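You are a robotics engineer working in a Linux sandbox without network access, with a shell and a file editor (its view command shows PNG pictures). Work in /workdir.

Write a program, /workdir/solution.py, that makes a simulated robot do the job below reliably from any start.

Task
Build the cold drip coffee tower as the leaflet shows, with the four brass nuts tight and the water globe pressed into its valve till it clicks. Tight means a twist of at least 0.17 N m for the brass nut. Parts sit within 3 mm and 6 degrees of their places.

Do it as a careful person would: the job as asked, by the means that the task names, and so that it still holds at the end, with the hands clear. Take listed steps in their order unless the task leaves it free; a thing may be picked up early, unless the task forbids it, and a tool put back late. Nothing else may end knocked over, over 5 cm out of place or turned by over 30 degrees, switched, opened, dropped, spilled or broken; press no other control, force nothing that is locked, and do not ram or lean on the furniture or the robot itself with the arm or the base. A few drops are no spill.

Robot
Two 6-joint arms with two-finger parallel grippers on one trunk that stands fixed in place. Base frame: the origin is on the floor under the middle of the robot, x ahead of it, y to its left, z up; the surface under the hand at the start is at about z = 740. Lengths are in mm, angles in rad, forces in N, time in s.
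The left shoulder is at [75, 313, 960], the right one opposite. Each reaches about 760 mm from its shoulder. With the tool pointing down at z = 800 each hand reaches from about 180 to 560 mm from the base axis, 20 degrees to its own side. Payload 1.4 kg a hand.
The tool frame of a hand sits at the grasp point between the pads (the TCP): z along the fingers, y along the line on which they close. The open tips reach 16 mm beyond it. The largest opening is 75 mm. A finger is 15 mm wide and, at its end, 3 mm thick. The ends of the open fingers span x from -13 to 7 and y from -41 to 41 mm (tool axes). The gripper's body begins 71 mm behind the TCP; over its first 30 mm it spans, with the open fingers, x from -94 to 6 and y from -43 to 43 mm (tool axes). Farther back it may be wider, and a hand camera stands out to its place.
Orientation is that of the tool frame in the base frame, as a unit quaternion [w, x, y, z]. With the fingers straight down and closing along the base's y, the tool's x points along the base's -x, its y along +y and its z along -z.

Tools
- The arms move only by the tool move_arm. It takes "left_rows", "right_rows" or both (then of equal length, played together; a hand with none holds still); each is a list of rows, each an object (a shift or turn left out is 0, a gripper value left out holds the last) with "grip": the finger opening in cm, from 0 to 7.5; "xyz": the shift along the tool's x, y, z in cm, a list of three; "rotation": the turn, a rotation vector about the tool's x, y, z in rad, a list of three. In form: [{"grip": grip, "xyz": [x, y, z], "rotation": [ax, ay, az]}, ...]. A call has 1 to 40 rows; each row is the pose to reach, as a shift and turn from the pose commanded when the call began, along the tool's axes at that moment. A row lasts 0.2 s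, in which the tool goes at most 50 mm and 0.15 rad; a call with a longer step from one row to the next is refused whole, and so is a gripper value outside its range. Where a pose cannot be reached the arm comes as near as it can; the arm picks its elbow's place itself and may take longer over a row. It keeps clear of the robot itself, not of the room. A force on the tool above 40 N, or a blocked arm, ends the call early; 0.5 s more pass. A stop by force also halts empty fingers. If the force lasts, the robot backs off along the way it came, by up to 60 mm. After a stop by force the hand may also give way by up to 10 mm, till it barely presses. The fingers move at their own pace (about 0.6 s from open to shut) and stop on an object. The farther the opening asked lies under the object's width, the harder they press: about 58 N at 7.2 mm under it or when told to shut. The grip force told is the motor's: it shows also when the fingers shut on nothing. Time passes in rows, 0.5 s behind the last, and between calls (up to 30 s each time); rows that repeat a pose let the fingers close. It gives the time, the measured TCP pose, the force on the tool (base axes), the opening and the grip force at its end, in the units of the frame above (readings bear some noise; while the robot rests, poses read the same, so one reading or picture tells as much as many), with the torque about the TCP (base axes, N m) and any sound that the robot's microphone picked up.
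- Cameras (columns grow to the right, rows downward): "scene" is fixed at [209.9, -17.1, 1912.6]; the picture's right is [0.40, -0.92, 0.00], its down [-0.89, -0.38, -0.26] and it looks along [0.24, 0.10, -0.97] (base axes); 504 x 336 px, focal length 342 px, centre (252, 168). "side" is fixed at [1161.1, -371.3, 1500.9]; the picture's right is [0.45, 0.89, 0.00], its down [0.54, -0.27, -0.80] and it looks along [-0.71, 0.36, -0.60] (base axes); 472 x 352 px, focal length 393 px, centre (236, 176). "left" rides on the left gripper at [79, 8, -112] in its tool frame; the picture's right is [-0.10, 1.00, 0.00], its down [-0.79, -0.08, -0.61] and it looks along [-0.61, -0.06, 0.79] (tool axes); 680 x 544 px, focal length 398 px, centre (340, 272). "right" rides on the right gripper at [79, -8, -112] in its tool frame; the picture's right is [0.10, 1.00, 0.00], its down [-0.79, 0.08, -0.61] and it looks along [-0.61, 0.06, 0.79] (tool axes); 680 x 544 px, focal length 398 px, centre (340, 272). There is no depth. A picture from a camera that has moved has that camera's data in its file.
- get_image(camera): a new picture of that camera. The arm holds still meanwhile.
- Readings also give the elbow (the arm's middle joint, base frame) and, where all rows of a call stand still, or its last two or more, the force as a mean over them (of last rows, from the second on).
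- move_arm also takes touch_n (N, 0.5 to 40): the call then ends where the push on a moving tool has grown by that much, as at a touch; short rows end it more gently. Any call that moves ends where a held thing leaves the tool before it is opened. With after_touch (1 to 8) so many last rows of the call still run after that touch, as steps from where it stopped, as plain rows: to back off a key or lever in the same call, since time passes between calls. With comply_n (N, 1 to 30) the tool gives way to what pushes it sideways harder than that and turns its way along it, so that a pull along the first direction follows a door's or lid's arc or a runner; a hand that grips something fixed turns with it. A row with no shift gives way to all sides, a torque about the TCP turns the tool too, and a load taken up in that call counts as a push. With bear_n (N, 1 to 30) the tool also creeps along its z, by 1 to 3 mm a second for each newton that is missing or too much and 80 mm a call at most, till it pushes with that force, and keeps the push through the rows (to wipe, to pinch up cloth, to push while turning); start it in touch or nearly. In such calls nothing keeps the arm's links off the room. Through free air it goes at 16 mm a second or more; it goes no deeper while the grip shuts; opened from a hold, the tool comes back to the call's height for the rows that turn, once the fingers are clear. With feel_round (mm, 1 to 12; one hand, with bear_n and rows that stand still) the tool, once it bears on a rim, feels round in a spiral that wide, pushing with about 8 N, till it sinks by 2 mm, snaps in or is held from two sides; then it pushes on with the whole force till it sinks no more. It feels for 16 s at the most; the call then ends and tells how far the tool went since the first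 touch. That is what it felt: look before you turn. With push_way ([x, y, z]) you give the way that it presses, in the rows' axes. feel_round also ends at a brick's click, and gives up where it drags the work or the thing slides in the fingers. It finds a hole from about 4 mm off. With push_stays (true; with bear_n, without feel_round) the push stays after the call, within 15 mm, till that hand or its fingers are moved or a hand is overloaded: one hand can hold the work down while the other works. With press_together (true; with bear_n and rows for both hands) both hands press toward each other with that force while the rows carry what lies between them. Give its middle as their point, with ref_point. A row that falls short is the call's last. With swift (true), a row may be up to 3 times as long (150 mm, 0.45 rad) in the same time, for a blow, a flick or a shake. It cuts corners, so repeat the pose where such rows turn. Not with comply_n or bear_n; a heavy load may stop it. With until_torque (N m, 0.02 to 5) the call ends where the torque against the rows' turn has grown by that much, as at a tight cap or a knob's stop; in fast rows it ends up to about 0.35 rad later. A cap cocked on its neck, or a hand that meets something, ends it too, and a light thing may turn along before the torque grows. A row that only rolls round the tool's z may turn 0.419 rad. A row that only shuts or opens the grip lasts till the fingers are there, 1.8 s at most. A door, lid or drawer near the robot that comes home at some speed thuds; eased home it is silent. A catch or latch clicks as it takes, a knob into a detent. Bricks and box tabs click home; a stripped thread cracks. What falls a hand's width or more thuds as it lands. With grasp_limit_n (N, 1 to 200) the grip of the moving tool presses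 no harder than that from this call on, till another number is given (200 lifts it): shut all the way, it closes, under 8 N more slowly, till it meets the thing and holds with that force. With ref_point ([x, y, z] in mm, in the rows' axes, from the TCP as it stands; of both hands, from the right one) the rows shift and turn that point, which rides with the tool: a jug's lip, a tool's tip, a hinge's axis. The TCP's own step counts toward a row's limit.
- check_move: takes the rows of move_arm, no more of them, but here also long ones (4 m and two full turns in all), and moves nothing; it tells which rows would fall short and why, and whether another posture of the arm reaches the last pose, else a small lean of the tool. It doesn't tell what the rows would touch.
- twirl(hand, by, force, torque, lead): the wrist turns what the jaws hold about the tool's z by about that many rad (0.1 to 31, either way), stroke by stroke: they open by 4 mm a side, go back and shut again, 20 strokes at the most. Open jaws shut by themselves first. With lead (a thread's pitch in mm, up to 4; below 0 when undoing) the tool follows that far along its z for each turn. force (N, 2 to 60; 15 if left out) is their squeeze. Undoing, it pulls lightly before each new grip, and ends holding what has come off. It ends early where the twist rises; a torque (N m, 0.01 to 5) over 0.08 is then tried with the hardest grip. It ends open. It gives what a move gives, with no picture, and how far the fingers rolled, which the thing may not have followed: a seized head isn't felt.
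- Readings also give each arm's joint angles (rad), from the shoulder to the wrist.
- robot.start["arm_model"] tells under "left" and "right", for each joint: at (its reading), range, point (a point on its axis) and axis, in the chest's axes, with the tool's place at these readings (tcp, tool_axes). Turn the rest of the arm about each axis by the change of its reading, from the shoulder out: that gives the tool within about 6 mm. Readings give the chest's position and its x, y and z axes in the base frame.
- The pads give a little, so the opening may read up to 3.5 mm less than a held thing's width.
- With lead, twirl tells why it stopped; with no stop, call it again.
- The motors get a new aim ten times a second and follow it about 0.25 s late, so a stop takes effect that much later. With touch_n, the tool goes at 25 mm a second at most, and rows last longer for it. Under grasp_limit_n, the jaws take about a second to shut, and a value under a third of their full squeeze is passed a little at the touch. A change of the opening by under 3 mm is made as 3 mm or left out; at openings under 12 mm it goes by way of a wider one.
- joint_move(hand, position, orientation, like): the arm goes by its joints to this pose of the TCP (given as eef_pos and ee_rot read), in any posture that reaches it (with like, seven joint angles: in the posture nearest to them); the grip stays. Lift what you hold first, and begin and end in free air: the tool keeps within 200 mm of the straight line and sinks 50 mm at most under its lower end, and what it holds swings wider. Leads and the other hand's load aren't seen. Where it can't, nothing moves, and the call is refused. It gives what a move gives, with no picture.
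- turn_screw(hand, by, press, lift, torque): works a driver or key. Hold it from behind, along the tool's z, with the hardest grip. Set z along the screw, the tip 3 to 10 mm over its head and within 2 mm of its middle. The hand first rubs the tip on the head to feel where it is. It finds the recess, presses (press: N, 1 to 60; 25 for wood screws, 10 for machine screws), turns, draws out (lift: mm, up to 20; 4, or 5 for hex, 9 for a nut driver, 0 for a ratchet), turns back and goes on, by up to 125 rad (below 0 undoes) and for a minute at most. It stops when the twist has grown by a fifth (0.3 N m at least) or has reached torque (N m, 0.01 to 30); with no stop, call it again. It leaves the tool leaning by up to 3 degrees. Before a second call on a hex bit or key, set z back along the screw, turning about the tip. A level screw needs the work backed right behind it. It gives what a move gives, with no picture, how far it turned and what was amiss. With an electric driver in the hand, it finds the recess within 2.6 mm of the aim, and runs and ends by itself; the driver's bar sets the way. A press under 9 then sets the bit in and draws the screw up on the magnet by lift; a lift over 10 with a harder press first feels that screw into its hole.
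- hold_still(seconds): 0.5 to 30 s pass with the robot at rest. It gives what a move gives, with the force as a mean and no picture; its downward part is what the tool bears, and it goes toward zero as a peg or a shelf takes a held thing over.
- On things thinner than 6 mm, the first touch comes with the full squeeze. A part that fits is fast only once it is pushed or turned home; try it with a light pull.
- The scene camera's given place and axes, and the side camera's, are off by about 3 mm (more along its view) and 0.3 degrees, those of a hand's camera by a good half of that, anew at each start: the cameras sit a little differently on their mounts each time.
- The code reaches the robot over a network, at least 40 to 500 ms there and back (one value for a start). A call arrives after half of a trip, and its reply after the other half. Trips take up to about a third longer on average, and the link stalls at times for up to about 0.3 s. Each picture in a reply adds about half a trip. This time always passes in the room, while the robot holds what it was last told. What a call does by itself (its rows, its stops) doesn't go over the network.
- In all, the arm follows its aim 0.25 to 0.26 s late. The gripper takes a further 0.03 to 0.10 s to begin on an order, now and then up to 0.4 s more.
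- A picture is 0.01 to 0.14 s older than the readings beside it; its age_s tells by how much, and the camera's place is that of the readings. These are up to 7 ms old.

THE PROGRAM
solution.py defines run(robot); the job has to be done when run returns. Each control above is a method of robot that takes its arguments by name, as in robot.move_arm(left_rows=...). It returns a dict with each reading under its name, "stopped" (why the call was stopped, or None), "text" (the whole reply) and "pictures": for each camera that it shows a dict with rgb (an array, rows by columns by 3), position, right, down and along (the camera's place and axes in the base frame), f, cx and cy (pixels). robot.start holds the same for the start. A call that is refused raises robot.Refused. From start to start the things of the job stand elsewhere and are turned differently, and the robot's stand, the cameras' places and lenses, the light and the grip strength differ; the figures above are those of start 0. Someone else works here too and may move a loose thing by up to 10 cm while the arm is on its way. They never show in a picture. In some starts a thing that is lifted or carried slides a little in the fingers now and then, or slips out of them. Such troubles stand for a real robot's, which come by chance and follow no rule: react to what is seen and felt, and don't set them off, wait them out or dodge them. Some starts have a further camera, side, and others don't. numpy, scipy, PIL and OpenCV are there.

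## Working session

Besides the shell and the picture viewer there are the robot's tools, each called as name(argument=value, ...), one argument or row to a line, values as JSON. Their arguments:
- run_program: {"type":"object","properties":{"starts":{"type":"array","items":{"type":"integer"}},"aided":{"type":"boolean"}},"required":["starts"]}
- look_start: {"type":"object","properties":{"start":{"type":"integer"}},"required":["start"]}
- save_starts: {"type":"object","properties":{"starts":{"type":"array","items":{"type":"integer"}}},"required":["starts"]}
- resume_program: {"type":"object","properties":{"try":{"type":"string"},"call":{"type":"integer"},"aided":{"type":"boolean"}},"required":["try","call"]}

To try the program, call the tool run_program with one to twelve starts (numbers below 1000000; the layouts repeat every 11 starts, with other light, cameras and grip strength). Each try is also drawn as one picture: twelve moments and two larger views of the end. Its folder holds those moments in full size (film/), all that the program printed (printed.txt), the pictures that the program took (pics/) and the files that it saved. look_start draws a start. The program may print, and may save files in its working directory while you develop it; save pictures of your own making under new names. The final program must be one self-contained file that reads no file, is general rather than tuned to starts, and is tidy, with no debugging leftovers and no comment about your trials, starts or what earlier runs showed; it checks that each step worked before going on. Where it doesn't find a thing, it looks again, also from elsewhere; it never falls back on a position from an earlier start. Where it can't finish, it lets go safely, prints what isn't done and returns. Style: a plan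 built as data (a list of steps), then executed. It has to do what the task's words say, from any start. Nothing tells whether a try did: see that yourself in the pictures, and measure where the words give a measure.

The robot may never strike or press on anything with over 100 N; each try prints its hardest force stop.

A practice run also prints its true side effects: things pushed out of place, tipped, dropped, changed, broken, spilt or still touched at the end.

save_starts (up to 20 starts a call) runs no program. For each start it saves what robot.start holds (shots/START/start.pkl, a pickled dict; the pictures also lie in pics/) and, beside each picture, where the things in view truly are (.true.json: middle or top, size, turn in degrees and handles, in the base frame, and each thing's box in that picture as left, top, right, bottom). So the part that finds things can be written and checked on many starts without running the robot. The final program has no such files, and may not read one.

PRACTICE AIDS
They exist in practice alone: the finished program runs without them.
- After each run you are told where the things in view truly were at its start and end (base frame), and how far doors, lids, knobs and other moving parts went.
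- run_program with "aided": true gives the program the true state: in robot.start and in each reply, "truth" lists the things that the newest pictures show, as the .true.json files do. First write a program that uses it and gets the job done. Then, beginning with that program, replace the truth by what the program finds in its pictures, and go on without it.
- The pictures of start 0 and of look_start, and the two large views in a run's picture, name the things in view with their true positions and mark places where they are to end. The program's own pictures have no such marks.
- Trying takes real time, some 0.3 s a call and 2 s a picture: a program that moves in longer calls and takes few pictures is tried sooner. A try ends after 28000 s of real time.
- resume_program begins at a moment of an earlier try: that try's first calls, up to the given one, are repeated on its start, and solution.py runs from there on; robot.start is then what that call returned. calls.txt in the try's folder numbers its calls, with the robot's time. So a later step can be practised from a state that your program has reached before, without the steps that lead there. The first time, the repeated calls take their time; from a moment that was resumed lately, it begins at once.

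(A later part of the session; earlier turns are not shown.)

```bash
cd /workdir; cat > dev/kin.py <<'EOF'
import numpy as np
from scipy.spatial.transform import Rotation as Rot
np.set_printoptions(precision=3,suppress=True,linewidth=160)
SIDE={'left':-1.0,'right':1.0}
QLO=np.array([-2.583,-1.536,0.035,-1.536,0.035,-2.059]);QHI=np.array([3.019,2.059,3.054,1.536,3.107,2.059])
def rx(a): c,s=np.cos(a),np.sin(a);return np.array([[1,0,0],[0,c,-s],[0,s,c]])
def ry(a): c,s=np.cos(a),np.sin(a);return np.array([[c,0,s],[0,1,0],[-s,0,c]])
def rz(a): c,s=np.cos(a),np.sin(a);return np.array([[c,-s,0],[s,c,0],[0,0,1]])
def pose(R,p):
    T=np.eye(4);T[:3,:3]=R;T[:3,3]=p;return T
def inv(T): return pose(T[:3,:3].T,-T[:3,:3].T@T[:3,3])
def fk(h,q,links=False):
    s=SIDE[h];p0=np.array([60,-300*s,960.]);R=rz(s*q[0]);p1=p0+R@[20,0,0];R=R@ry(q[1]);p2=p1+R@[0,0,264];R=R@ry(q[2])
    p3=p2+R@[-60,0,245];R=R@ry(q[3]);p4=p3+R@[0,0,74];R=R@rx(s*(q[4]-np.pi/2))@rz(s*q[5]);p5=p4+R@[44,0,166.3]
    return (pose(R,p5),[p0,p1,p2,p3,p4,p5]) if links else pose(R,p5)
LF=np.hypot(60,245);AF=np.arctan2(60,245)
def ik(h,T):
    s=SIDE[h];R=T[:3,:3];W=T[:3,3]-R@[44,0,166.3]-[60,-300*s,960]
    a=np.arctan2(W[1],W[0]);M=rz(-a)@R
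    b=-np.arcsin(np.clip(M[1,2],-1,1));pitch=np.arctan2(M[0,2],M[2,2])
    if pitch<-1: pitch+=2*np.pi
    c=np.arctan2(M[1,0],M[1,1])
    r=np.hypot(W[0],W[1])-20-74*np.sin(pitch);z=W[2]-74*np.cos(pitch);d=np.hypot(r,z)
    e=np.arccos(np.clip((d*d-264**2-LF**2)/(2*264*LF),-1,1))
    q2=np.arctan2(r,z)-np.arctan2(LF*np.sin(e),264+LF*np.cos(e));q3=e+AF
    q=np.array([s*a,q2,q3,pitch-q2-q3,s*b+np.pi/2,s*c])
    return q,264+LF-d
def margin(h,T):
    q,slack=ik(h,T)
    return min(np.min(q-QLO),np.min(QHI-q),slack/100)
def quat(R):
    x,y,z,w=Rot.from_matrix(R).as_quat();return [w,x,y,z]
def read(r,h):
    q=r[h+'_ee_rot'];return pose(Rot.from_quat([q[1],q[2],q[3],q[0]]).as_matrix(),r[h+'_eef_pos'])
def tool(p,yaw=0,tilt=0,lean=0):
    "yaw: heading; tilt: fingers from straight down toward the heading"
    return pose(rz(yaw)@ry(np.pi-tilt)@rx(lean),p)
CAM={'left':pose(np.array([[-0.098,0.995,0.001],[-0.787,-0.077,-0.612],[-0.609,-0.06,0.791]]).T,[79,7.6,-112]),
     'right':pose(np.array([[0.098,0.995,0.001],[-0.787,0.077,-0.612],[-0.609,0.06,0.791]]).T,[79,-7.6,-112])}
for h in CAM: CAM[h][:3,:3]=Rot.from_matrix(CAM[h][:3,:3]).as_matrix()
def cam_pose(p): return pose(Rot.from_matrix(np.array([p['right'],p['down'],p['along']]).T).as_matrix(),p['position'])
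def onplane(p,uv,z):
    T=cam_pose(p);d=T[:3,:3]@[(uv[0]-p['cx'])/p['f'],(uv[1]-p['cy'])/p['f'],1];return T[:3,3]+d*(z-T[2,3])/d[2]
def aim(h,target,dist,yaw,tilt,uv=(340,200),lean=0):
    T=tool([0,0,0],yaw,tilt,lean);C=T@CAM[h]
    d=C[:3,:3]@[(uv[0]-340)/398.5,(uv[1]-272)/398.5,1];d/=np.linalg.norm(d)
    T[:3,3]=np.array(target)-d*dist-C[:3,3];return T
EOF
cat > dev/t.py <<'EOF'
import sys;sys.path.insert(0,'dev')
from kin import *
import pickle
d=pickle.load(open('shots/0/start.pkl','rb'))
for h in SIDE:
    q=np.delete(d[h+'_joint angles'],2);print(fk(h,q)[:3,3],d[h+'_eef_pos'],ik(h,read(d,h)),q)
p=d['pictures']['scene']
for uv in[(187,67),(289,103),(99,138),(182,1),(490,117),(450,280)]: print(onplane(p,uv,740))
# reach table: max radial distance from the shoulder axis by height and tilt
print('tilt',list(range(0,121,15)))
for z in range(750,1260,30):
    row=[]
    for t in range(0,121,15):
        ok=[r for r in range(100,800,5) if margin('right',tool([60+r,-300,z],0,np.radians(t)))>0.03]
        row.append(f'{min(ok)}-{max(ok)}' if ok else '   -   ')
    print(z,'  '.join(row))
EOF
python3 dev/t.py
```

```text
[237.349 490.103 961.709] [237.3, 489.9, 961.5] (array([-0.703,  0.07 ,  1.827,  1.237,  1.583, -0.701]), np.float64(153.97228621932663)) [-0.703  0.07   1.826  1.237  1.583 -0.7  ]
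[ 281.745 -431.139  959.677] [281.6, -431.4, 959.5] (array([-0.451,  0.099,  1.805,  1.241,  1.588, -0.445]), np.float64(150.0597732299206)) [-0.45   0.098  1.805  1.241  1.587 -0.445]
[773.404 498.939 740.   ]
[787.983  80.785 740.   ]
[385.003 664.895 740.   ]
[1038.988  652.033  740.   ]
[1029.725 -624.102  740.   ]
[ 408.959 -635.298  740.   ]
tilt [0, 15, 30, 45, 60, 75, 90, 105, 120]
750 100-485  130-550  195-610  255-670  330-715  475-740  590-745  665-720     -   
780 100-485  110-545  180-610  250-670  300-715  450-745  580-755  665-735  685-690
810 100-480  100-540  150-605  240-665  300-715  420-750  565-760  660-745  695-705
840 100-470  100-535  100-600  205-665  295-715  370-750  545-765  655-755  700-720
870 100-465  100-525  100-595  130-655  270-710  335-750  515-770  645-760  700-730
900 100-450  100-515  100-585  120-650  185-705  325-750  475-770  630-770  700-740
930 100-425  100-505  100-570  100-640  170-700  300-745  410-770  610-770  695-750
960 100-400  100-490  100-560  100-630  155-690  215-740  345-770  580-775  685-755
990 100-360  100-470  100-540  100-615  130-680  205-735  320-765  545-775  675-760
1020 165-285  100-440  100-525  100-600  125-670  185-725  235-760  475-775  655-760
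1050    -     135-400  100-500  100-580  125-655  160-715  225-755  325-770  635-760
1080    -     210-325  110-475  100-555  125-635  150-700  205-745  240-765  600-760
1110    -        -     150-440  100-530  125-615  150-685  180-735  230-755  315-755
1140    -        -     205-385  110-500  125-590  150-665  170-720  210-750  230-750
1170    -        -        -     140-465  125-560  150-645  170-705  185-740  215-745
1200    -        -        -     185-420  125-525  150-620  170-685  175-725  200-735
1230    -        -        -        -     125-485  150-590  170-665  175-710  175-725
```

```bash
cd /workdir; cat > solution.py <<'EOF'
import sys,os,time,pickle
sys.path.insert(0,'/workdir/dev')
from kin import *
def run(robot):
    print(os.getcwd(),os.listdir('.'),[a for a in dir(robot) if not a.startswith('_')])
    print(robot.start.get('truth'))
    shots=[]
    def look(h,T):
        print('margin',margin(h,T),T[:3,3])
        t=time.time()
        try: r=robot.joint_move(hand=h,position=list(T[:3,3]),orientation=quat(T[:3,:3]))
        except robot.Refused as e: print('refused',e);return
        print(time.time()-t,r['text'],list(r.keys()))
        t=time.time()
        r=robot.get_image(camera=h);print(time.time()-t,r['text'],r.get('truth'));shots.append(r)
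    look('left',aim('left',[850,290,870],480,0,0.5,(340,150)))
    for y in (420,290,160):
        for tg in ([900,y,930],[830,y,820]):
            look('left',aim('left',tg,260,0,0.6,(340,140)))
    look('left',tool([350,400,1050],0,0.3))
EOF
```

```text
(no output)
```

run_program(
  starts=[0],
  aided=true,
)

```text
start 0: the program ran to its end; ended at 2 s after 9 calls; force stops 0; side effects: none; picture: runs/003_start0/film.png
truly, at the start (base frame, mm): stone tower base middle [507.0, 21.0, 754.0], turned -82.0 degrees; amber carafe middle [440.0, -147.0, 785.0], turned -102.0 degrees; dark pillar middle [390.0, 399.0, 825.0], turned -94.0 degrees; pale pillar middle [440.0, 396.0, 825.0], turned -94.0 degrees; dark pillar middle [386.0, 349.0, 825.0], turned -94.0 degrees; pale pillar middle [436.0, 346.0, 825.0], turned -94.0 degrees; dark pillar middle [383.0, 300.0, 825.0], turned -94.0 degrees; pale pillar middle [433.0, 296.0, 825.0], turned -94.0 degrees; dark pillar middle [379.0, 250.0, 825.0], turned -94.0 degrees; pale pillar middle [429.0, 246.0, 825.0], turned -94.0 degrees; tower shelf middle [635.0, 226.0, 746.0], turned -2.0 degrees; tower shelf middle [584.0, 385.0, 746.0], turned -7.0 degrees; glass grounds cup middle [659.0, -15.0, 796.0], turned -68.0 degrees; white filter disc middle [544.0, -144.0, 778.0], turned -71.0 degrees; brass drip valve middle [691.0, -90.0, 777.0], turned -68.0 degrees; globe lid middle [520.0, -346.0, 756.0], turned -79.0 degrees
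truly, at the end (base frame, mm): stone tower base middle [507.0, 21.0, 754.0], turned -82.0 degrees; amber carafe middle [440.0, -147.0, 785.0], turned -102.0 degrees; dark pillar middle [390.0, 399.0, 825.0], turned -94.0 degrees; pale pillar middle [440.0, 396.0, 825.0], turned -94.0 degrees; dark pillar middle [386.0, 349.0, 825.0], turned -94.0 degrees; pale pillar middle [436.0, 346.0, 825.0], turned -94.0 degrees; dark pillar middle [383.0, 300.0, 825.0], turned -94.0 degrees; pale pillar middle [433.0, 296.0, 825.0], turned -94.0 degrees; dark pillar middle [379.0, 250.0, 825.0], turned -94.0 degrees; pale pillar middle [429.0, 246.0, 825.0], turned -94.0 degrees; tower shelf middle [635.0, 226.0, 746.0], turned -2.0 degrees; tower shelf middle [584.0, 385.0, 746.0], turned -7.0 degrees; glass grounds cup middle [659.0, -15.0, 796.0], turned -68.0 degrees; white filter disc middle [544.0, -144.0, 778.0], turned -71.0 degrees; brass drip valve middle [691.0, -90.0, 777.0], turned -68.0 degrees; globe lid middle [520.0, -346.0, 756.0], turned -79.0 degrees
right_ee_rot', 'right_ft_force', 'right_torque', 'right_gripper_width', 'right_grip_force', 'right_joint angles', 'right_elbow', 'chest position', 'chest axes', 'truth', 'pictures']
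1.3859307765960693 taken [{'name': 'stone tower base', 'centre': [507.0, 21.0, 754.0], 'size': [174.0, 124.0, 29.0], 'yaw': -82.0, 'tilt': 0, 'foot_top_z': [740.0, 769.0]}, {'name': 'amber carafe', 'centre': [440.0, -147.0, 785.0], 'size': [78.0, 78.0, 90.0], 'yaw': -102.0, 'tilt': 0, 'foot_top_z': [740.0, 830.0]}, {'name': 'dark pillar', 'centre': [390.0, 399.0, 825.0], 'size': [20.0, 20.0, 160.0], 'yaw': -94.0, 'tilt': 0, 'foot_top_z': [745.0, 905.0]}, {'name': 'pale pillar', 'centre': [440.0, 396.0, 825.0], 'size': [20.0, 20.0, 132.0], 'yaw': -94.0, 'tilt': 0, 'foot_top_z': [759.0, 891.0]}, {'name': 'dark pillar', 'centre': [386.0, 349.0, 825.0], 'size': [20.0, 20.0, 160.0], 'yaw': -94.0, 'tilt': 0, 'foot_top_z': [745.0, 905.0]}, {'name': 'pale pillar', 'centre': [436.0, 346.0, 825.0], 'size': [20.0, 20.0, 132.0], 'yaw': -94.0, 'tilt': 0, 'foot_top_z': [759.0, 891.0]}, {'name': 'dark pillar', 'centre': [383.0, 300.0, 825.0], 'size': [20.0, 20.0, 160.0], 'yaw': -94.0, 'tilt': 0, 'foot_top_z': [745.0, 905.0]}, {'name': 'pale pillar', 'centre': [433.0, 296.0, 825.0], 'size': [20.0, 20.0, 132.0], 'yaw': -94.0, 'tilt': 0, 'foot_top_z': [759.0, 891.0]}, {'name': 'dark pillar', 'centre': [379.0, 250.0, 825.0], 'size': [20.0, 20.0, 160.0], 'yaw': -94.0, 'tilt': 0, 'foot_top_z': [745.0, 905.0]}, {'name': 'pale pillar', 'centre': [429.0, 246.0, 825.0], 'size': [20.0, 20.0, 132.0], 'yaw': -94.0, 'tilt': 0, 'foot_top_z': [759.0, 891.0]}, {'name': 'tower shelf', 'centre': [635.0, 226.0, 746.0], 'size': [170.0, 120.0, 12.0], 'yaw': -2.0, 'tilt': 0, 'foot_top_z': [740.0, 752.0]}, {'name': 'tower shelf', 'centre': [584.0, 385.0, 746.0], 'size': [170.0, 120.0, 12.0], 'yaw': -7.0, 'tilt': 0, 'foot_top_z': [740.0, 752.0]}, {'name': 'glass grounds cup', 'centre': [659.0, -15.0, 796.0], 'size':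 [54.0, 54.0, 92.0], 'yaw': -68.0, 'tilt': 0, 'foot_top_z': [750.0, 842.0]}, {'name': 'white filter disc', 'centre': [544.0, -144.0, 778.0], 'size': [47.0, 47.0, 76.0], 'yaw': -71.0, 'tilt': 0, 'foot_top_z': [740.0, 816.0]}, {'name': 'brass drip valve', 'centre': [691.0, -90.0, 777.0], 'size': [54.0, 50.0, 50.0], 'yaw': -68.0, 'tilt': 0, 'foot_top_z': [752.0, 802.0]}, {'name': 'globe lid', 'centre': [520.0, -346.0, 756.0], 'size': [56.0, 56.0, 32.0], 'yaw': -79.0, 'tilt': 0, 'foot_top_z': [740.0, 772.0]}]
```

```bash
cd /workdir; ls -R runs/003_start0 | head -40; cut -c1-600 runs/003_start0/printed.txt | head -60; cat runs/003_start0/calls.txt | cut -c1-250
```

```text
runs/003_start0:
calls.txt
film
film.png
pics
printed.txt
solution.py

runs/003_start0/film:
00_0s.png
01_0s.png
02_0s.png
03_0s.png
04_0s.png
05_0s.png
06_2s.png
07_2s.png
08_2s.png
09_2s.png
10_2s.png
11_2s.png

runs/003_start0/pics:
000_left.json
000_left.png
000_right.json
000_right.png
000_scene.json
000_scene.png
000_side.json
000_side.png
009_left.json
009_left.png
/workdir/runs/003_start0 ['.link', 'solution.py', 'printed.txt', 'pics'] ['Refused', 'start']
[{'name': 'stone tower base', 'centre': [507.0, 21.0, 754.0], 'size': [174.0, 124.0, 29.0], 'yaw': -82.0, 'tilt': 0, 'foot_top_z': [740.0, 769.0]}, {'name': 'amber carafe', 'centre': [440.0, -147.0, 785.0], 'size': [78.0, 78.0, 90.0], 'yaw': -102.0, 'tilt': 0, 'foot_top_z': [740.0, 830.0]}, {'name': 'dark pillar', 'centre': [390.0, 399.0, 825.0], 'size': [20.0, 20.0, 160.0], 'yaw': -94.0, 'tilt': 0, 'foot_top_z': [745.0, 905.0]}, {'name': 'pale pillar', 'centre': [440.0, 396.0, 825.0], 'size': [20.0, 20.0, 132.0], 'yaw': -94.0, 'tilt': 0, 'foot_top_z': [759.0, 891.0]}, {'name': 'dark pillar', 
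margin -0.8448923814667921 [ 609.542  299.302 1122.626]
refused it found no way there; nothing moved
margin -1.9983951035428515 [ 819.033  421.012 1036.033]
refused it found no way there; nothing moved
margin -0.9553476312929001 [749.033 421.012 926.033]
refused it found no way there; nothing moved
margin -1.8999768316658605 [ 819.033  291.012 1036.033]
refused it found no way there; nothing moved
margin -0.8408729040443711 [749.033 291.012 926.033]
refused it found no way there; nothing moved
margin -2.029712195458203 [ 819.033  161.012 1036.033]
refused it found no way there; nothing moved
margin -0.9916680014591498 [749.033 161.012 926.033]
refused it found no way there; nothing moved
margin 0.21020520041247126 [ 350.  400. 1050.]
1.8195595741271973 clock: 1.5
left_eef_pos: [349.5, 402.2, 1044.7]
left_ee_rot: [0.143, 0.002, 0.99, 0.001]
left_ft_force: [-2.4, -0.1, -4.5]
left_torque: [0.06, -0.1, -0.09]
left_gripper_width: 75.1
left_grip_force: 0.1
left_joint angles: [-0.344, 0.072, 0.0, 1.482, 1.318, 1.477, -0.335]
left_elbow: [95.8, 312.8, 1223.0]
right_eef_pos: [281.5, -431.7, 959.5]
right_ee_rot: [-0.005, 0.003, 1.0, -0.007]
right_ft_force: [-0.7, 0.2, -0.3]
right_torque: [0.01, 0.01, -0.02]
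right_gripper_width: 75.1
right_grip_force: 0.1
right_joint angles: [-0.452, 0.098, 0.0, 1.805, 1.241, 1.588, -0.445]
right_elbow: [100.9, -320.1, 1223.0]
chest position: [-0.0, 0.1, 960.1]
chest axes: [[1.0, 0.0, 0.0], [0.0, 1.0, 0.0], [0.0, 0.0, 1.0]] ['stopped', 'text', 'clock', 'left_eef_pos', 'left_ee_rot', 'left_ft_force', 'left_torque', 'left_gripper_width', 'left_grip_force', 'left_joint angles', 'left_elbow', 'right_eef_pos', 'right_ee_rot', 'right_ft_force', 'right_torque', 'right_gripper_width', 'right_grip_force', 'right_joint angles', 'right_elbow', 'chest position', 'chest axes', 'truth', 'pictures']
1.3859307765960693 taken [{'name': 'stone tower base', 'centre': [507.0, 21.0, 754.0], 'size': [174.0, 124.0, 29.0], 'yaw': -82.0, 'tilt': 0, 'foot_top_z': [740.0, 769.0]}, {'name': 'amber carafe', 'centre': [440.0, -147.0, 785.0], 'size': [78.0, 78.0, 90.0], 'yaw': -102.0, 'tilt': 0, 'foot_top_z': [740.0, 830.0]}, {'name': 'dark pillar', 'centre': [390.0, 399.0, 825.0], 'size': [20.0, 20.0, 160.0], 'yaw': -94.0, 'tilt': 0, 'foot_top_z': [745.0, 905.0]}, {'name': 'pale pillar', 'centre': [440.0, 396.0, 825.0], 'size': [20.0, 20.0, 132.0], 'yaw': -94.0, 'tilt': 0, 'foot_top_z': [759.0, 891.0]},
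1 1.5 s joint_move
2 1.6 s get_image
```

```bash
cd /workdir; cat > solution.py <<'EOF'
import sys,os,time,pickle
sys.path.insert(0,'/workdir/dev')
from kin import *
def run(robot):
    def look(h,T):
        print('margin',margin(h,T),T[:3,3])
        try: r=robot.joint_move(hand=h,position=list(T[:3,3]),orientation=quat(T[:3,:3]))
        except robot.Refused as e: print('refused',e);return
        r=robot.get_image(camera=h)
    look('left',tool([450,300,1000],0,0.3))
    look('left',aim('left',[850,290,870],480,0,1.0,(340,150)))
    for y in (420,290,160):
        for tg in ([900,y,930],[830,y,820]):
            look('left',aim('left',tg,270,np.arctan2(y-300,800),1.2,(340,140)))
    look('left',tool([350,400,1050],0,0.3))
EOF
cat > dev/t.py <<'EOF'
import sys;sys.path.insert(0,'dev')
from kin import *
for T in [aim('left',[850,290,870],480,0,1.0,(340,150))]+[aim('left',tg,270,np.arctan2(y-300,800),1.2,(340,140)) for y in(420,290,160) for tg in ([900,y,930],[830,y,820])]:
    print(margin('left',T),T[:3,3],(T@CAM['left'])[:3,3])
EOF
python3 dev/t.py
```

```text
0.9970922565080751 [517.863 299.302 976.418] [380.934 306.902 970.456]
0.12514654490465432 [764.629 401.053 972.132] [631.958 388.837 939.085]
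1.0053397963828514 [694.629 401.053 862.132] [561.958 388.837 829.085]
0.20638363925982958 [763.343 293.052 972.132] [630.434 302.314 939.085]
1.0587495229541966 [693.343 293.052 862.132] [560.434 302.314 829.085]
0.0954307150810581 [765.593 184.885 972.132] [635.88  215.3   939.085]
0.9723707617512599 [695.593 184.885 862.132] [565.88  215.3   829.085]
```

```bash
cd /workdir; sed -i 's/\[830,y,820\]/[845,y,850]/; s/,1.2,(340,140)/,1.05,(340,120)/; s/\[900,y,930\]/[880,y,930]/' solution.py; cat > dev/t.py <<'EOF'
import sys;sys.path.insert(0,'dev')
from kin import *
for T in [aim('left',tg,270,np.arctan2(y-300,800),1.05,(340,120)) for y in(420,290,160) for tg in ([880,y,930],[845,y,850])]:
    print(margin('left',T),T[:3,3],(T@CAM['left'])[:3,3])
EOF
python3 dev/t.py
```

```text
-0.189079112318866 [ 754.924  401.47  1003.809] [618.847 388.743 991.01 ]
0.3935904904727232 [719.924 401.47  923.809] [583.847 388.743 911.01 ]
-0.1088241577259521 [ 753.572  291.809 1003.809] [617.218 301.114 991.01 ]
0.481121997652516 [718.572 291.809 923.809] [582.218 301.114 911.01 ]
-0.21813312998966694 [ 755.492  182.021 1003.809] [622.385 213.03  991.01 ]
0.36200381216425 [720.492 182.021 923.809] [587.385 213.03  911.01 ]
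```

run_program(
  starts=[0],
)

```text
start 0: the program ran to its end; ended at 8 s after 15 calls; force stops 0; side effects: none; picture: runs/004_start0/film.png
truly, at the start (base frame, mm): stone tower base middle [507.0, 21.0, 754.0], turned -82.0 degrees; amber carafe middle [440.0, -147.0, 785.0], turned -102.0 degrees; dark pillar middle [390.0, 399.0, 825.0], turned -94.0 degrees; pale pillar middle [440.0, 396.0, 825.0], turned -94.0 degrees; dark pillar middle [386.0, 349.0, 825.0], turned -94.0 degrees; pale pillar middle [436.0, 346.0, 825.0], turned -94.0 degrees; dark pillar middle [383.0, 300.0, 825.0], turned -94.0 degrees; pale pillar middle [433.0, 296.0, 825.0], turned -94.0 degrees; dark pillar middle [379.0, 250.0, 825.0], turned -94.0 degrees; pale pillar middle [429.0, 246.0, 825.0], turned -94.0 degrees; tower shelf middle [635.0, 226.0, 746.0], turned -2.0 degrees; tower shelf middle [584.0, 385.0, 746.0], turned -7.0 degrees; glass grounds cup middle [659.0, -15.0, 796.0], turned -68.0 degrees; white filter disc middle [544.0, -144.0, 778.0], turned -71.0 degrees; brass drip valve middle [691.0, -90.0, 777.0], turned -68.0 degrees; globe lid middle [520.0, -346.0, 756.0], turned -79.0 degrees
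truly, at the end (base frame, mm): stone tower base middle [507.0, 21.0, 754.0], turned -82.0 degrees; amber carafe middle [440.0, -147.0, 785.0], turned -102.0 degrees; dark pillar middle [390.0, 399.0, 825.0], turned -94.0 degrees; pale pillar middle [440.0, 396.0, 825.0], turned -94.0 degrees; dark pillar middle [386.0, 349.0, 825.0], turned -94.0 degrees; pale pillar middle [436.0, 346.0, 825.0], turned -94.0 degrees; dark pillar middle [383.0, 300.0, 825.0], turned -94.0 degrees; pale pillar middle [433.0, 296.0, 825.0], turned -94.0 degrees; dark pillar middle [379.0, 250.0, 825.0], turned -94.0 degrees; pale pillar middle [429.0, 246.0, 825.0], turned -94.0 degrees; tower shelf middle [635.0, 226.0, 746.0], turned -2.0 degrees; tower shelf middle [584.0, 385.0, 746.0], turned -7.0 degrees; glass grounds cup middle [659.0, -15.0, 796.0], turned -68.0 degrees; white filter disc middle [544.0, -144.0, 778.0], turned -71.0 degrees; brass drip valve middle [691.0, -90.0, 777.0], turned -68.0 degrees; globe lid middle [520.0, -346.0, 756.0], turned -79.0 degrees
margin 0.36688132635567205 [ 450.  300. 1000.]
margin 0.9970922565080751 [517.863 299.302 976.418]
margin -0.189079112318866 [ 754.924  401.47  1003.809]
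refused it found no way there; nothing moved
margin 0.3935904904727232 [719.924 401.47  923.809]
margin -0.1088241577259521 [ 753.572  291.809 1003.809]
refused it found no way there; nothing moved
margin 0.481121997652516 [718.572 291.809 923.809]
margin -0.21813312998966694 [ 755.492  182.021 1003.809]
refused it found no way there; nothing moved
margin 0.36200381216425 [720.492 182.021 923.809]
margin 0.21020520041247126 [ 350.  400. 1050.]
```

```bash
cd /workdir; ls runs/004_start0/pics; cat > dev/m.py <<'EOF'
#!/usr/bin/env python3
"montage: m.py out cols scale [crop=x0,y0,x1,y1] files..."
import sys,cv2,numpy as np,os
out,cols,sc=sys.argv[1],int(sys.argv[2]),float(sys.argv[3]);fs=sys.argv[4:];crop=None
ims=[]
for f in fs:
    if f.startswith('crop='): crop=[int(v) for v in f[5:].split(',')];continue
    im=cv2.imread(f)
    if crop: im=im[crop[1]:crop[3],crop[0]:crop[2]]
    im=cv2.resize(im,None,fx=sc,fy=sc,interpolation=cv2.INTER_CUBIC if sc>1 else cv2.INTER_AREA)
    cv2.putText(im,os.path.basename(f)[:-4],(3,14),0,.5,(0,255,255),1);ims.append(im)
H=max(i.shape[0] for i in ims);W=max(i.shape[1] for i in ims)
ims=[cv2.copyMakeBorder(i,0,H-i.shape[0],0,W-i.shape[1],0) for i in ims]
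while len(ims)%cols: ims.append(ims[0]*0)
cv2.imwrite(out,np.vstack([np.hstack(ims[i:i+cols]) for i in range(0,len(ims),cols)]))
EOF
chmod +x dev/m.py; dev/m.py v/a.png 2 1 $(ls runs/004_start0/pics/0*_left.png | tail -6)
```

```text
000_left.json
000_left.png
000_right.json
000_right.png
000_scene.json
000_scene.png
000_side.json
000_side.png
002_left.json
002_left.png
004_left.json
004_left.png
007_left.json
007_left.png
011_left.json
011_left.png
014_left.json
014_left.png
016_left.json
016_left.png
```

View /workdir/v/a.png

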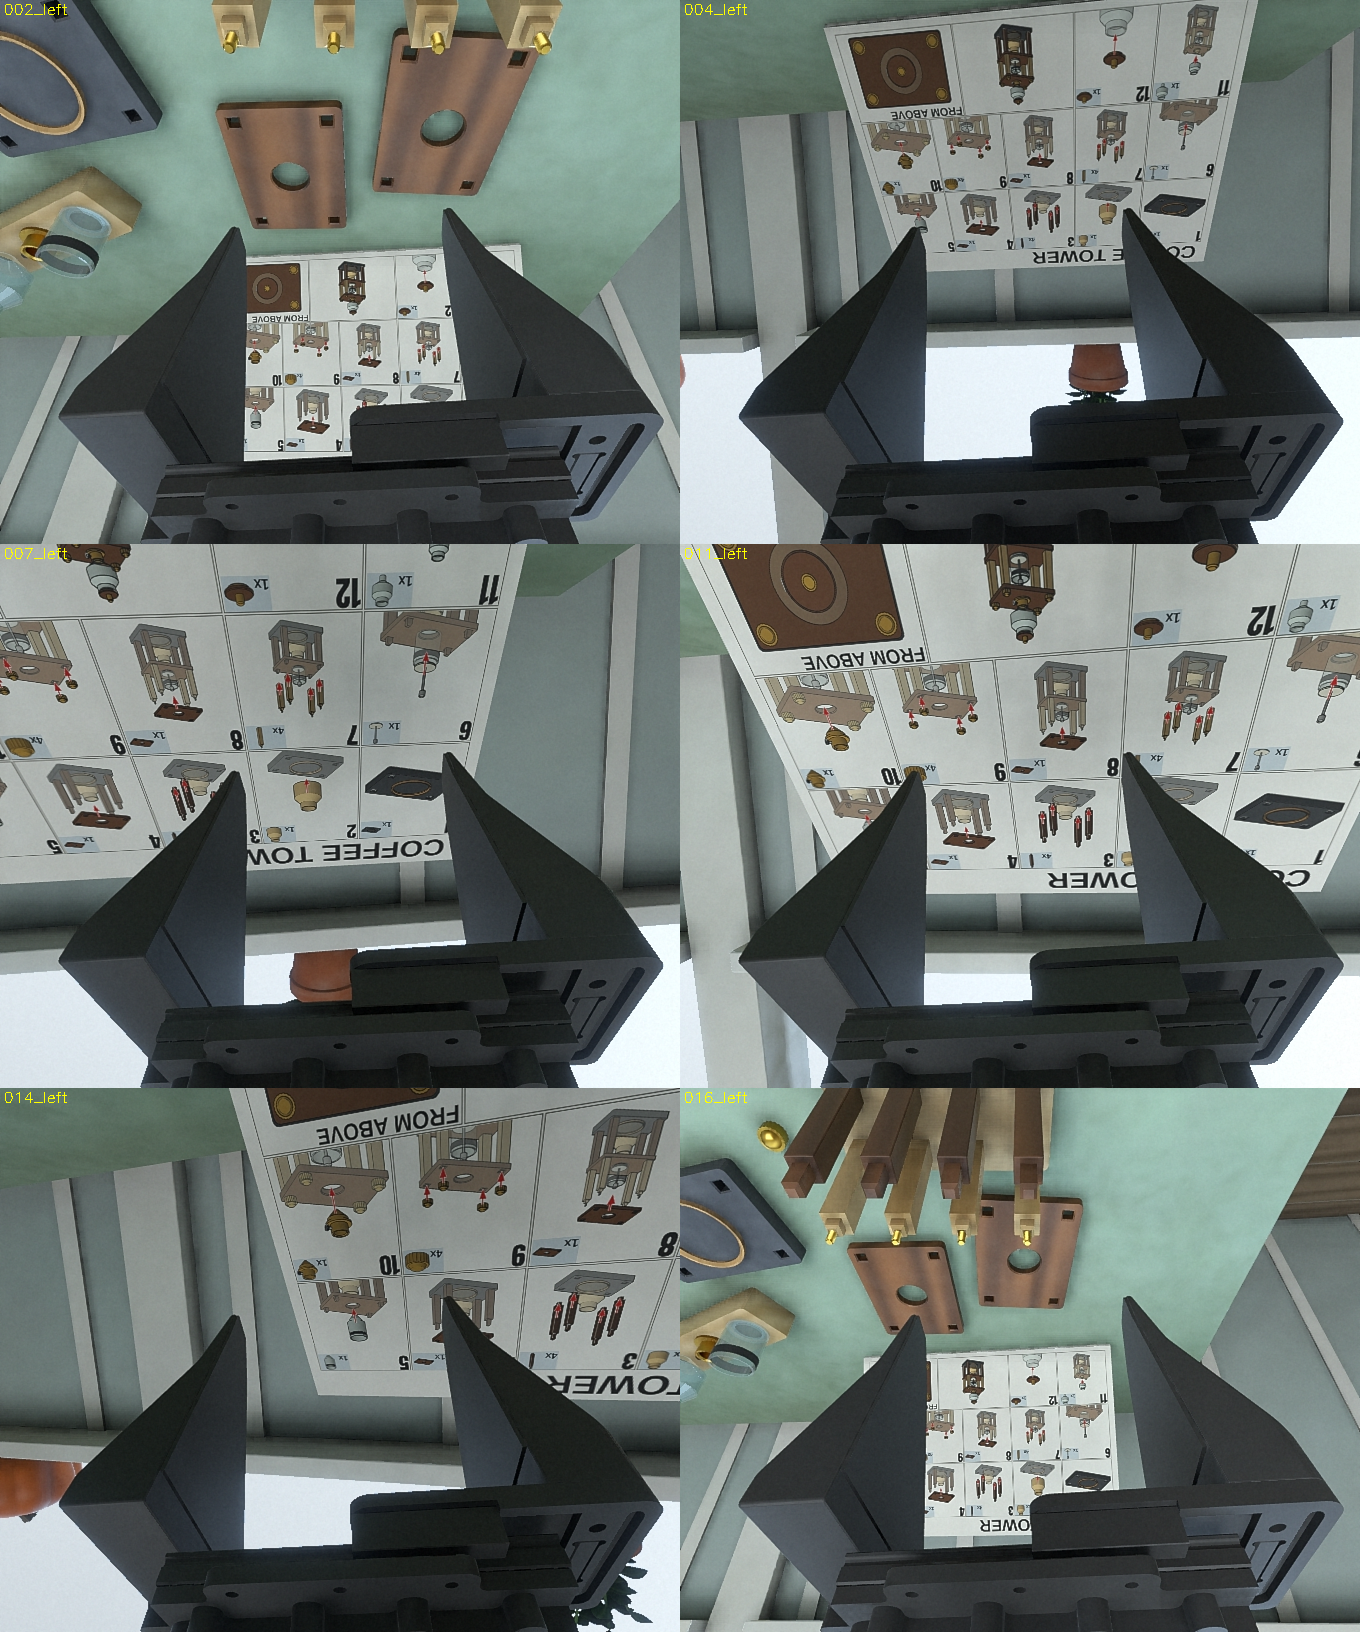

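```bash
cd /workdir; python3 -c "
import cv2,numpy as np
def g(n,b,s):
    im=cv2.imread(f'runs/004_start0/pics/{n}_left.png')[b[1]:b[3],b[0]:b[2]][::-1,::-1]
    return cv2.resize(cv2.convertScaleAbs(im,alpha=1.5),None,fx=s,fy=s,interpolation=cv2.INTER_CUBIC)
a=g('007',(0,0,520,310),2.8);b=g('011',(20,0,540,330),2.8)
cv2.imwrite('v/a.png',np.vstack([a,b]))
"
```

```text
(no output)
```

View /workdir/v/a.png

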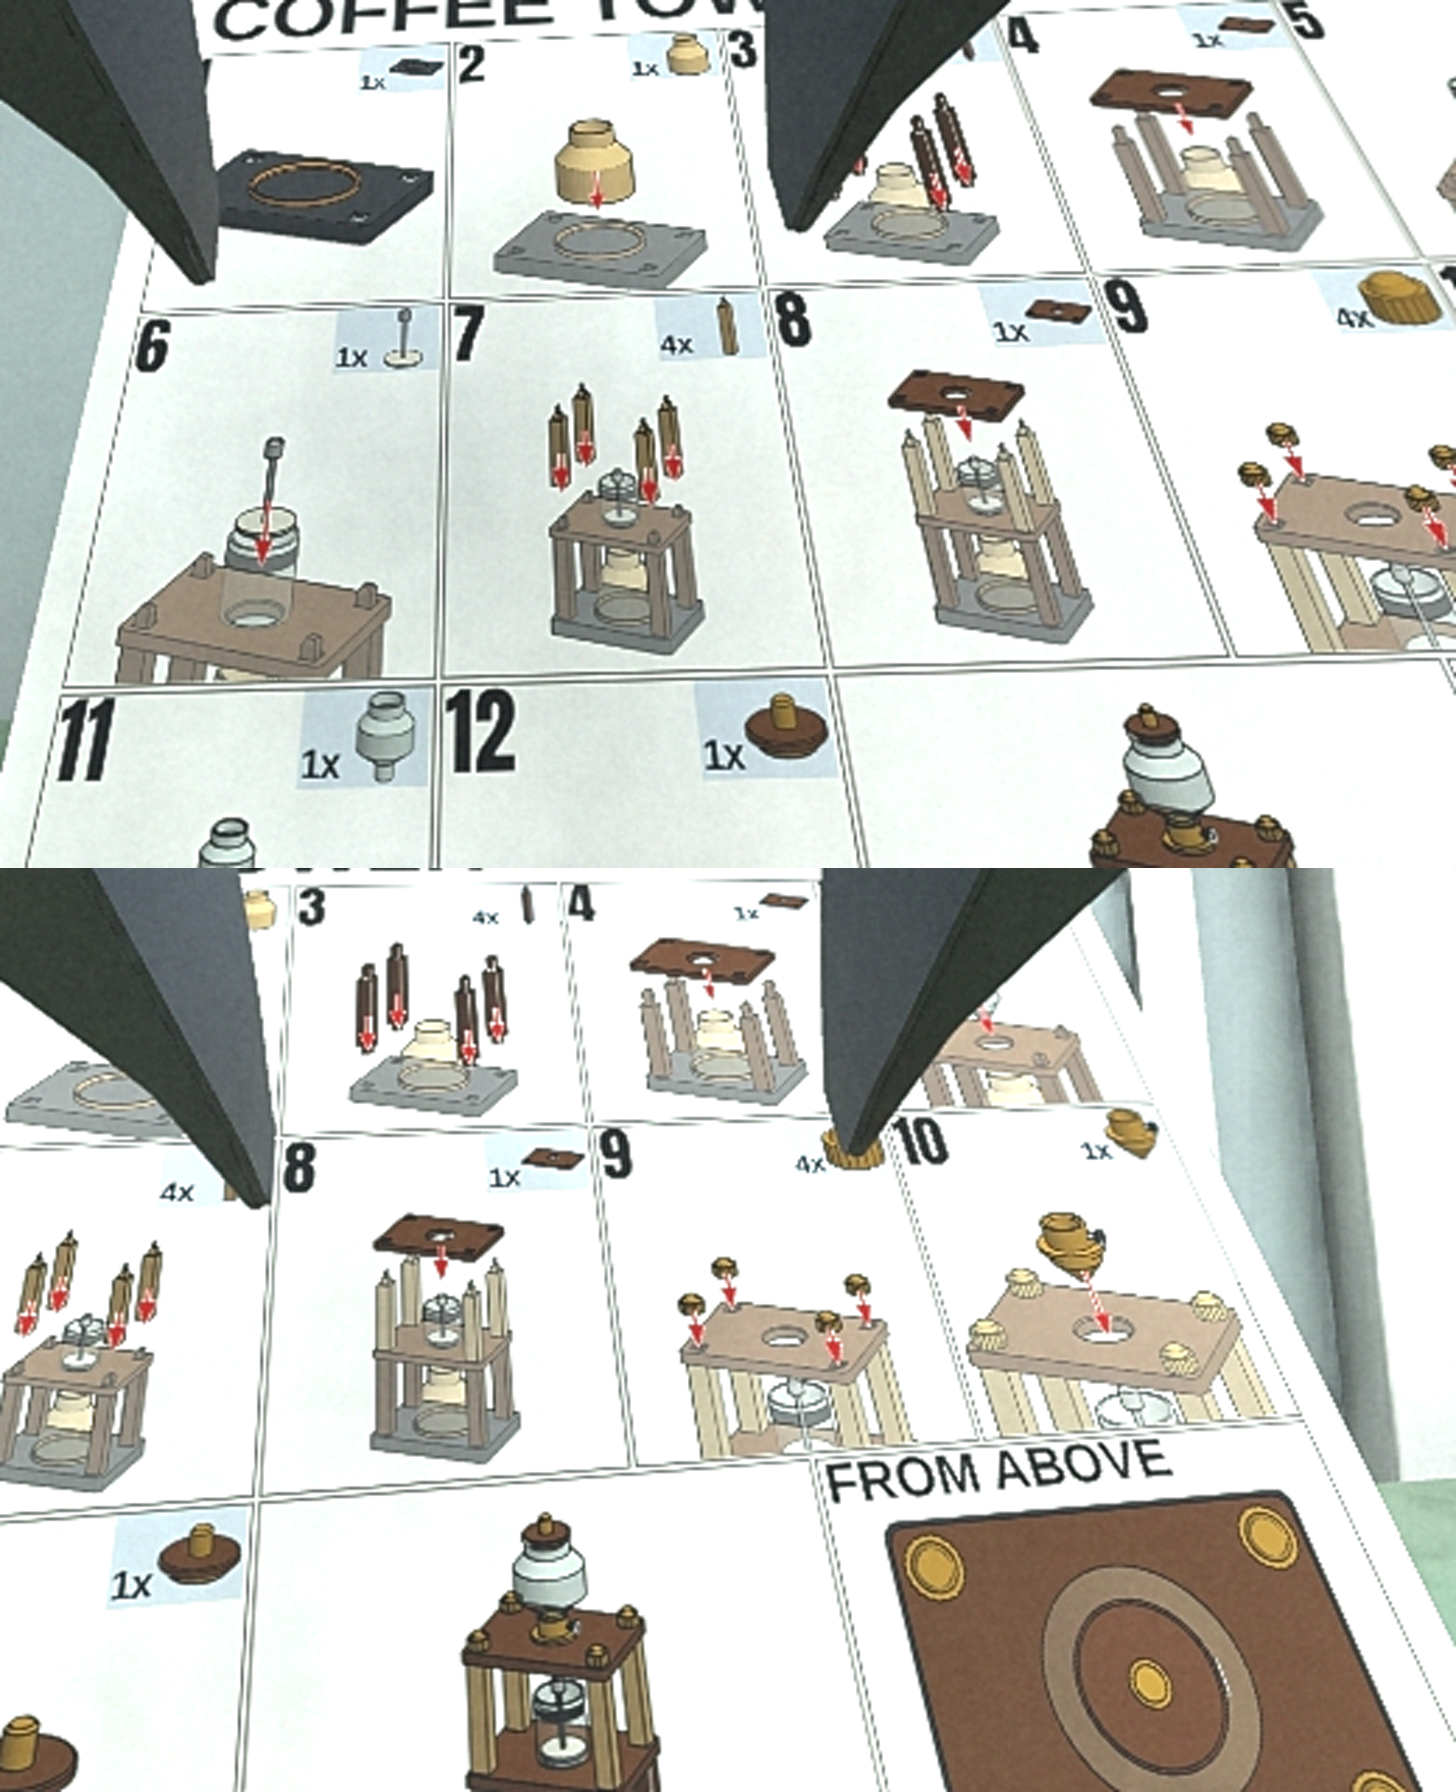

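```bash
cd /workdir
cat > dev/rec.py <<'EOF'
import pickle,time
from kin import *
class Rec:
    def __init__(s,robot):
        s.r=robot;s.start=robot.start;s.Refused=robot.Refused;s.log=[('start',{},robot.start)];s.last=robot.start
        s.cmd={h:read(robot.start,h) for h in SIDE}
    def __getattr__(s,n):
        def f(**k):
            t=time.time();r=getattr(s.r,n)(**k);r['real']=time.time()-t;r['cmd']={h:s.cmd[h].copy() for h in SIDE};s.log.append((n,k,r))
            if 'left_eef_pos' in r: s.last=r
            return r
        return f
    def save(s): pickle.dump(s.log,open('log.pkl','wb'))
    def jm(s,h,T):
        old=s.cmd[h];s.cmd[h]=T.copy()
        try: return s.joint_move(hand=h,position=[float(v) for v in T[:3,3]],orientation=quat(T[:3,:3]))
        except s.Refused as e: s.cmd[h]=old;print('refused',e,T[:3,3],margin(h,T))
    def path(s,h,Ts,grip=None,**k):
        rows=[]
        for T in Ts:
            D=inv(s.cmd[h])@T;row={'xyz':[float(v)/10 for v in D[:3,3]],'rotation':[float(v) for v in Rot.from_matrix(D[:3,:3]).as_rotvec()]}
            if grip is not None: row['grip']=grip/10
            rows.append(row)
        s.cmd[h]=Ts[-1].copy()
        return s.move_arm(**{h+'_rows':rows},**k)
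    def lin(s,h,T,step=25,grip=None,hold=0,**k):
        A=s.cmd[h];w=Rot.from_matrix(A[:3,:3].T@T[:3,:3]).as_rotvec()
        n=max(1,int(np.ceil(max(np.linalg.norm(T[:3,3]-A[:3,3])/step,np.linalg.norm(w)/0.12))))
        Ts=[pose(A[:3,:3]@Rot.from_rotvec(w*i/n).as_matrix(),A[:3,3]+(T[:3,3]-A[:3,3])*i/n) for i in range(1,n+1)]+[T]*hold
        return s.path(h,Ts,grip,**k)
    def show(s,h,tag=''):
        r=s.last;T=read(r,h);q=np.delete(r[h+'_joint angles'],2)
        print(tag,'t',r['clock'],'p',T[:3,3],'dp',T[:3,3]-s.cmd[h][:3,3],'dq(mrad)',np.round((q-ik(h,s.cmd[h])[0])*1000),'F',r[h+'_ft_force'],'M',r[h+'_torque'],'w',r[h+'_gripper_width'],r[h+'_grip_force'],r['stopped'] or '')
def shift(T,d):
    T=T.copy();T[:3,3]+=d;return T
EOF
cat > solution.py <<'EOF'
import sys,os,time,pickle
sys.path.insert(0,'/workdir/dev')
from rec import *
def run(robot):
    R=Rec(robot)
    h='left'
    R.jm(h,tool([330,330,1020],0,0.3))
    T0=tool([480,80,900],-0.4,0.6)
    R.lin(h,shift(T0,[0,0,100]));R.show(h)
    r=R.lin(h,T0);R.show(h);print(r['real'],list(r['pictures']),r['text'][-300:])
    R.hold_still(seconds=1);R.show(h,'still')
    R.hold_still(seconds=5);R.show(h,'still')
    for ax in range(3):
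        for d in (1,2,3,4,6,8,12,8,6,4,2,0,-2,-4,-8,-12,0):
            R.lin(h,shift(T0,np.eye(3)[ax]*d));R.show(h,f'ax{ax} {d}')
    R.save()
EOF
```

```text
(no output)
```

run_program(
  starts=[0],
)

```text
start 0: the program ran to its end; ended at 52 s after 56 calls; force stops 0; side effects: none; picture: runs/005_start0/film.png
truly, at the start (base frame, mm): stone tower base middle [507.0, 21.0, 754.0], turned -82.0 degrees; amber carafe middle [440.0, -147.0, 785.0], turned -102.0 degrees; dark pillar middle [390.0, 399.0, 825.0], turned -94.0 degrees; pale pillar middle [440.0, 396.0, 825.0], turned -94.0 degrees; dark pillar middle [386.0, 349.0, 825.0], turned -94.0 degrees; pale pillar middle [436.0, 346.0, 825.0], turned -94.0 degrees; dark pillar middle [383.0, 300.0, 825.0], turned -94.0 degrees; pale pillar middle [433.0, 296.0, 825.0], turned -94.0 degrees; dark pillar middle [379.0, 250.0, 825.0], turned -94.0 degrees; pale pillar middle [429.0, 246.0, 825.0], turned -94.0 degrees; tower shelf middle [635.0, 226.0, 746.0], turned -2.0 degrees; tower shelf middle [584.0, 385.0, 746.0], turned -7.0 degrees; glass grounds cup middle [659.0, -15.0, 796.0], turned -68.0 degrees; white filter disc middle [544.0, -144.0, 778.0], turned -71.0 degrees; brass drip valve middle [691.0, -90.0, 777.0], turned -68.0 degrees; globe lid middle [520.0, -346.0, 756.0], turned -79.0 degrees
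truly, at the end (base frame, mm): stone tower base middle [507.0, 21.0, 754.0], turned -82.0 degrees; amber carafe middle [440.0, -147.0, 785.0], turned -102.0 degrees; dark pillar middle [390.0, 399.0, 825.0], turned -94.0 degrees; pale pillar middle [440.0, 396.0, 825.0], turned -94.0 degrees; dark pillar middle [386.0, 349.0, 825.0], turned -94.0 degrees; pale pillar middle [436.0, 346.0, 825.0], turned -94.0 degrees; dark pillar middle [383.0, 300.0, 825.0], turned -94.0 degrees; pale pillar middle [433.0, 296.0, 825.0], turned -94.0 degrees; dark pillar middle [379.0, 250.0, 825.0], turned -94.0 degrees; pale pillar middle [429.0, 246.0, 825.0], turned -94.0 degrees; tower shelf middle [635.0, 226.0, 746.0], turned -2.0 degrees; tower shelf middle [584.0, 385.0, 746.0], turned -7.0 degrees; glass grounds cup middle [659.0, -15.0, 796.0], turned -68.0 degrees; white filter disc middle [544.0, -144.0, 778.0], turned -71.0 degrees; brass drip valve middle [691.0, -90.0, 777.0], turned -68.0 degrees; globe lid middle [520.0, -346.0, 756.0], turned -79.0 degrees
1 0.0 
ax2 1 t 39.4 p [480.5  75.8 900.3] dp [ 0.5 -4.2 -0.7] dq(mrad) [ 9. 10. -9. -0.  6.  6.] F [2.9, -3.2, 0.2] M [0.04, 0.02, 0.07] w 75.1 0.1 
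ax2 2 t 40.1 p [480.5  75.9 900.4] dp [ 0.5 -4.1 -1.6] dq(mrad) [ 9.  9. -5. -4.  6.  6.] F [2.9, -3.1, 0.6] M [0.01, -0.05, 0.03] w 75.1 0.1 
ax2 3 t 40.9 p [481.2  77.3 900.2] dp [ 1.2 -2.7 -2.8] dq(mrad) [ 5. 10. -2. -8.  4.  6.] F [1.4, -2.0, -0.8] M [-0.03, -0.07, 0.03] w 75.1 0.0 
ax2 4 t 41.7 p [480.7  77.5 900. ] dp [ 0.7 -2.5 -4. ] dq(mrad) [  5.  11.  -1. -10.   6.   6.] F [0.5, -1.0, -0.7] M [-0.02, -0.05, 0.03] w 75.1 0.0 
ax2 6 t 42.5 p [479.7  78.  899.8] dp [-0.3 -2.  -6.2] dq(mrad) [  5.  13.   4. -12.   6.   6.] F [0.8, -1.2, -1.6] M [-0.05, -0.05, 0.01] w 75.1 0.0 
ax2 8 t 43.2 p [478.5  78.9 899.3] dp [-1.5 -1.1 -8.7] dq(mrad) [  5.  15.   9. -12.   6.   6.] F [0.2, -0.4, -2.6] M [-0.05, -0.07, 0.07] w 75.1 0.1 
ax2 12 t 44.0 p [477.4  79.6 902. ] dp [ -2.6  -0.4 -10. ] dq(mrad) [ 5. 17.  8. -7.  4.  6.] F [-3.2, 0.3, -3.3] M [-0.03, -0.09, 0.05] w 75.1 0.0 
ax2 8 t 44.7 p [477.5  79.5 901.9] dp [-2.5 -0.5 -6.1] dq(mrad) [ 5. 13. -0.  7.  4.  6.] F [1.8, -2.4, -0.4] M [0.02, 0.03, 0.03] w 75.1 0.1 
ax2 6 t 45.5 p [478.4  79.  902. ] dp [-1.6 -1.  -4. ] dq(mrad) [ 5. 11. -5.  9.  4.  6.] F [2.7, -2.1, -0.1] M [0.05, 0.05, 0.06] w 75.1 0.0 
ax2 4 t 46.3 p [479.4  78.8 901.9] dp [-0.6 -1.2 -2.1] dq(mrad) [ 5.  9. -8. 10.  6.  6.] F [2.1, -2.1, 1.4] M [0.02, 0.05, 0.01] w 75.1 0.0 
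ax2 2 t 47.0 p [479.8  78.5 902.1] dp [-0.2 -1.5  0.1] dq(mrad) [  5.   5. -12.  11.   6.   6.] F [6.2, -4.4, 1.5] M [0.05, 0.13, 0.06] w 75.1 0.1 
ax2 0 t 47.8 p [480.1  78.2 901.3] dp [ 0.1 -1.8  1.3] dq(mrad) [  5.   5. -14.  11.   6.   6.] F [2.6, -1.7, 1.8] M [0.06, 0.08, 0.03] w 75.1 0.1 
ax2 -2 t 48.6 p [480.3  78.1 899.8] dp [ 0.3 -1.9  1.8] dq(mrad) [  5.   2. -11.  10.   6.   6.] F [1.3, -2.3, 0.4] M [0.03, 0.05, 0.04] w 75.1 0.0 
ax2 -4 t 49.3 p [480.6  78.  899.5] dp [ 0.6 -2.   3.5] dq(mrad) [  5.  -0. -14.  12.   6.   6.] F [1.6, -1.5, 1.1] M [0.03, 0.05, 0.04] w 75.1 0.1 
ax2 -8 t 50.1 p [479.1  78.6 895.5] dp [-0.9 -1.4  3.5] dq(mrad) [ 5. -5. -7. 11.  6.  6.] F [1.7, -1.5, 1.3] M [0.07, 0.05, 0.04] w 75.1 0.0 
ax2 -12 t 50.9 p [480.1  78.  893.9] dp [ 0.1 -2.   5.9] dq(mrad) [  5. -10.  -7.   9.   6.   6.] F [-0.1, -0.9, 2.2] M [0.05, 0.07, 0.06] w 75.1 0.0 
ax2 0 t 51.6 p [476.7  80.  894. ] dp [-3.3  0.  -6. ] dq(mrad) [ 5.  5. 14. -6.  6.  6.] F [-2.9, 0.1, -3.5] M [-0.03, -0.08, 0.04] w 75.1 0.0
```

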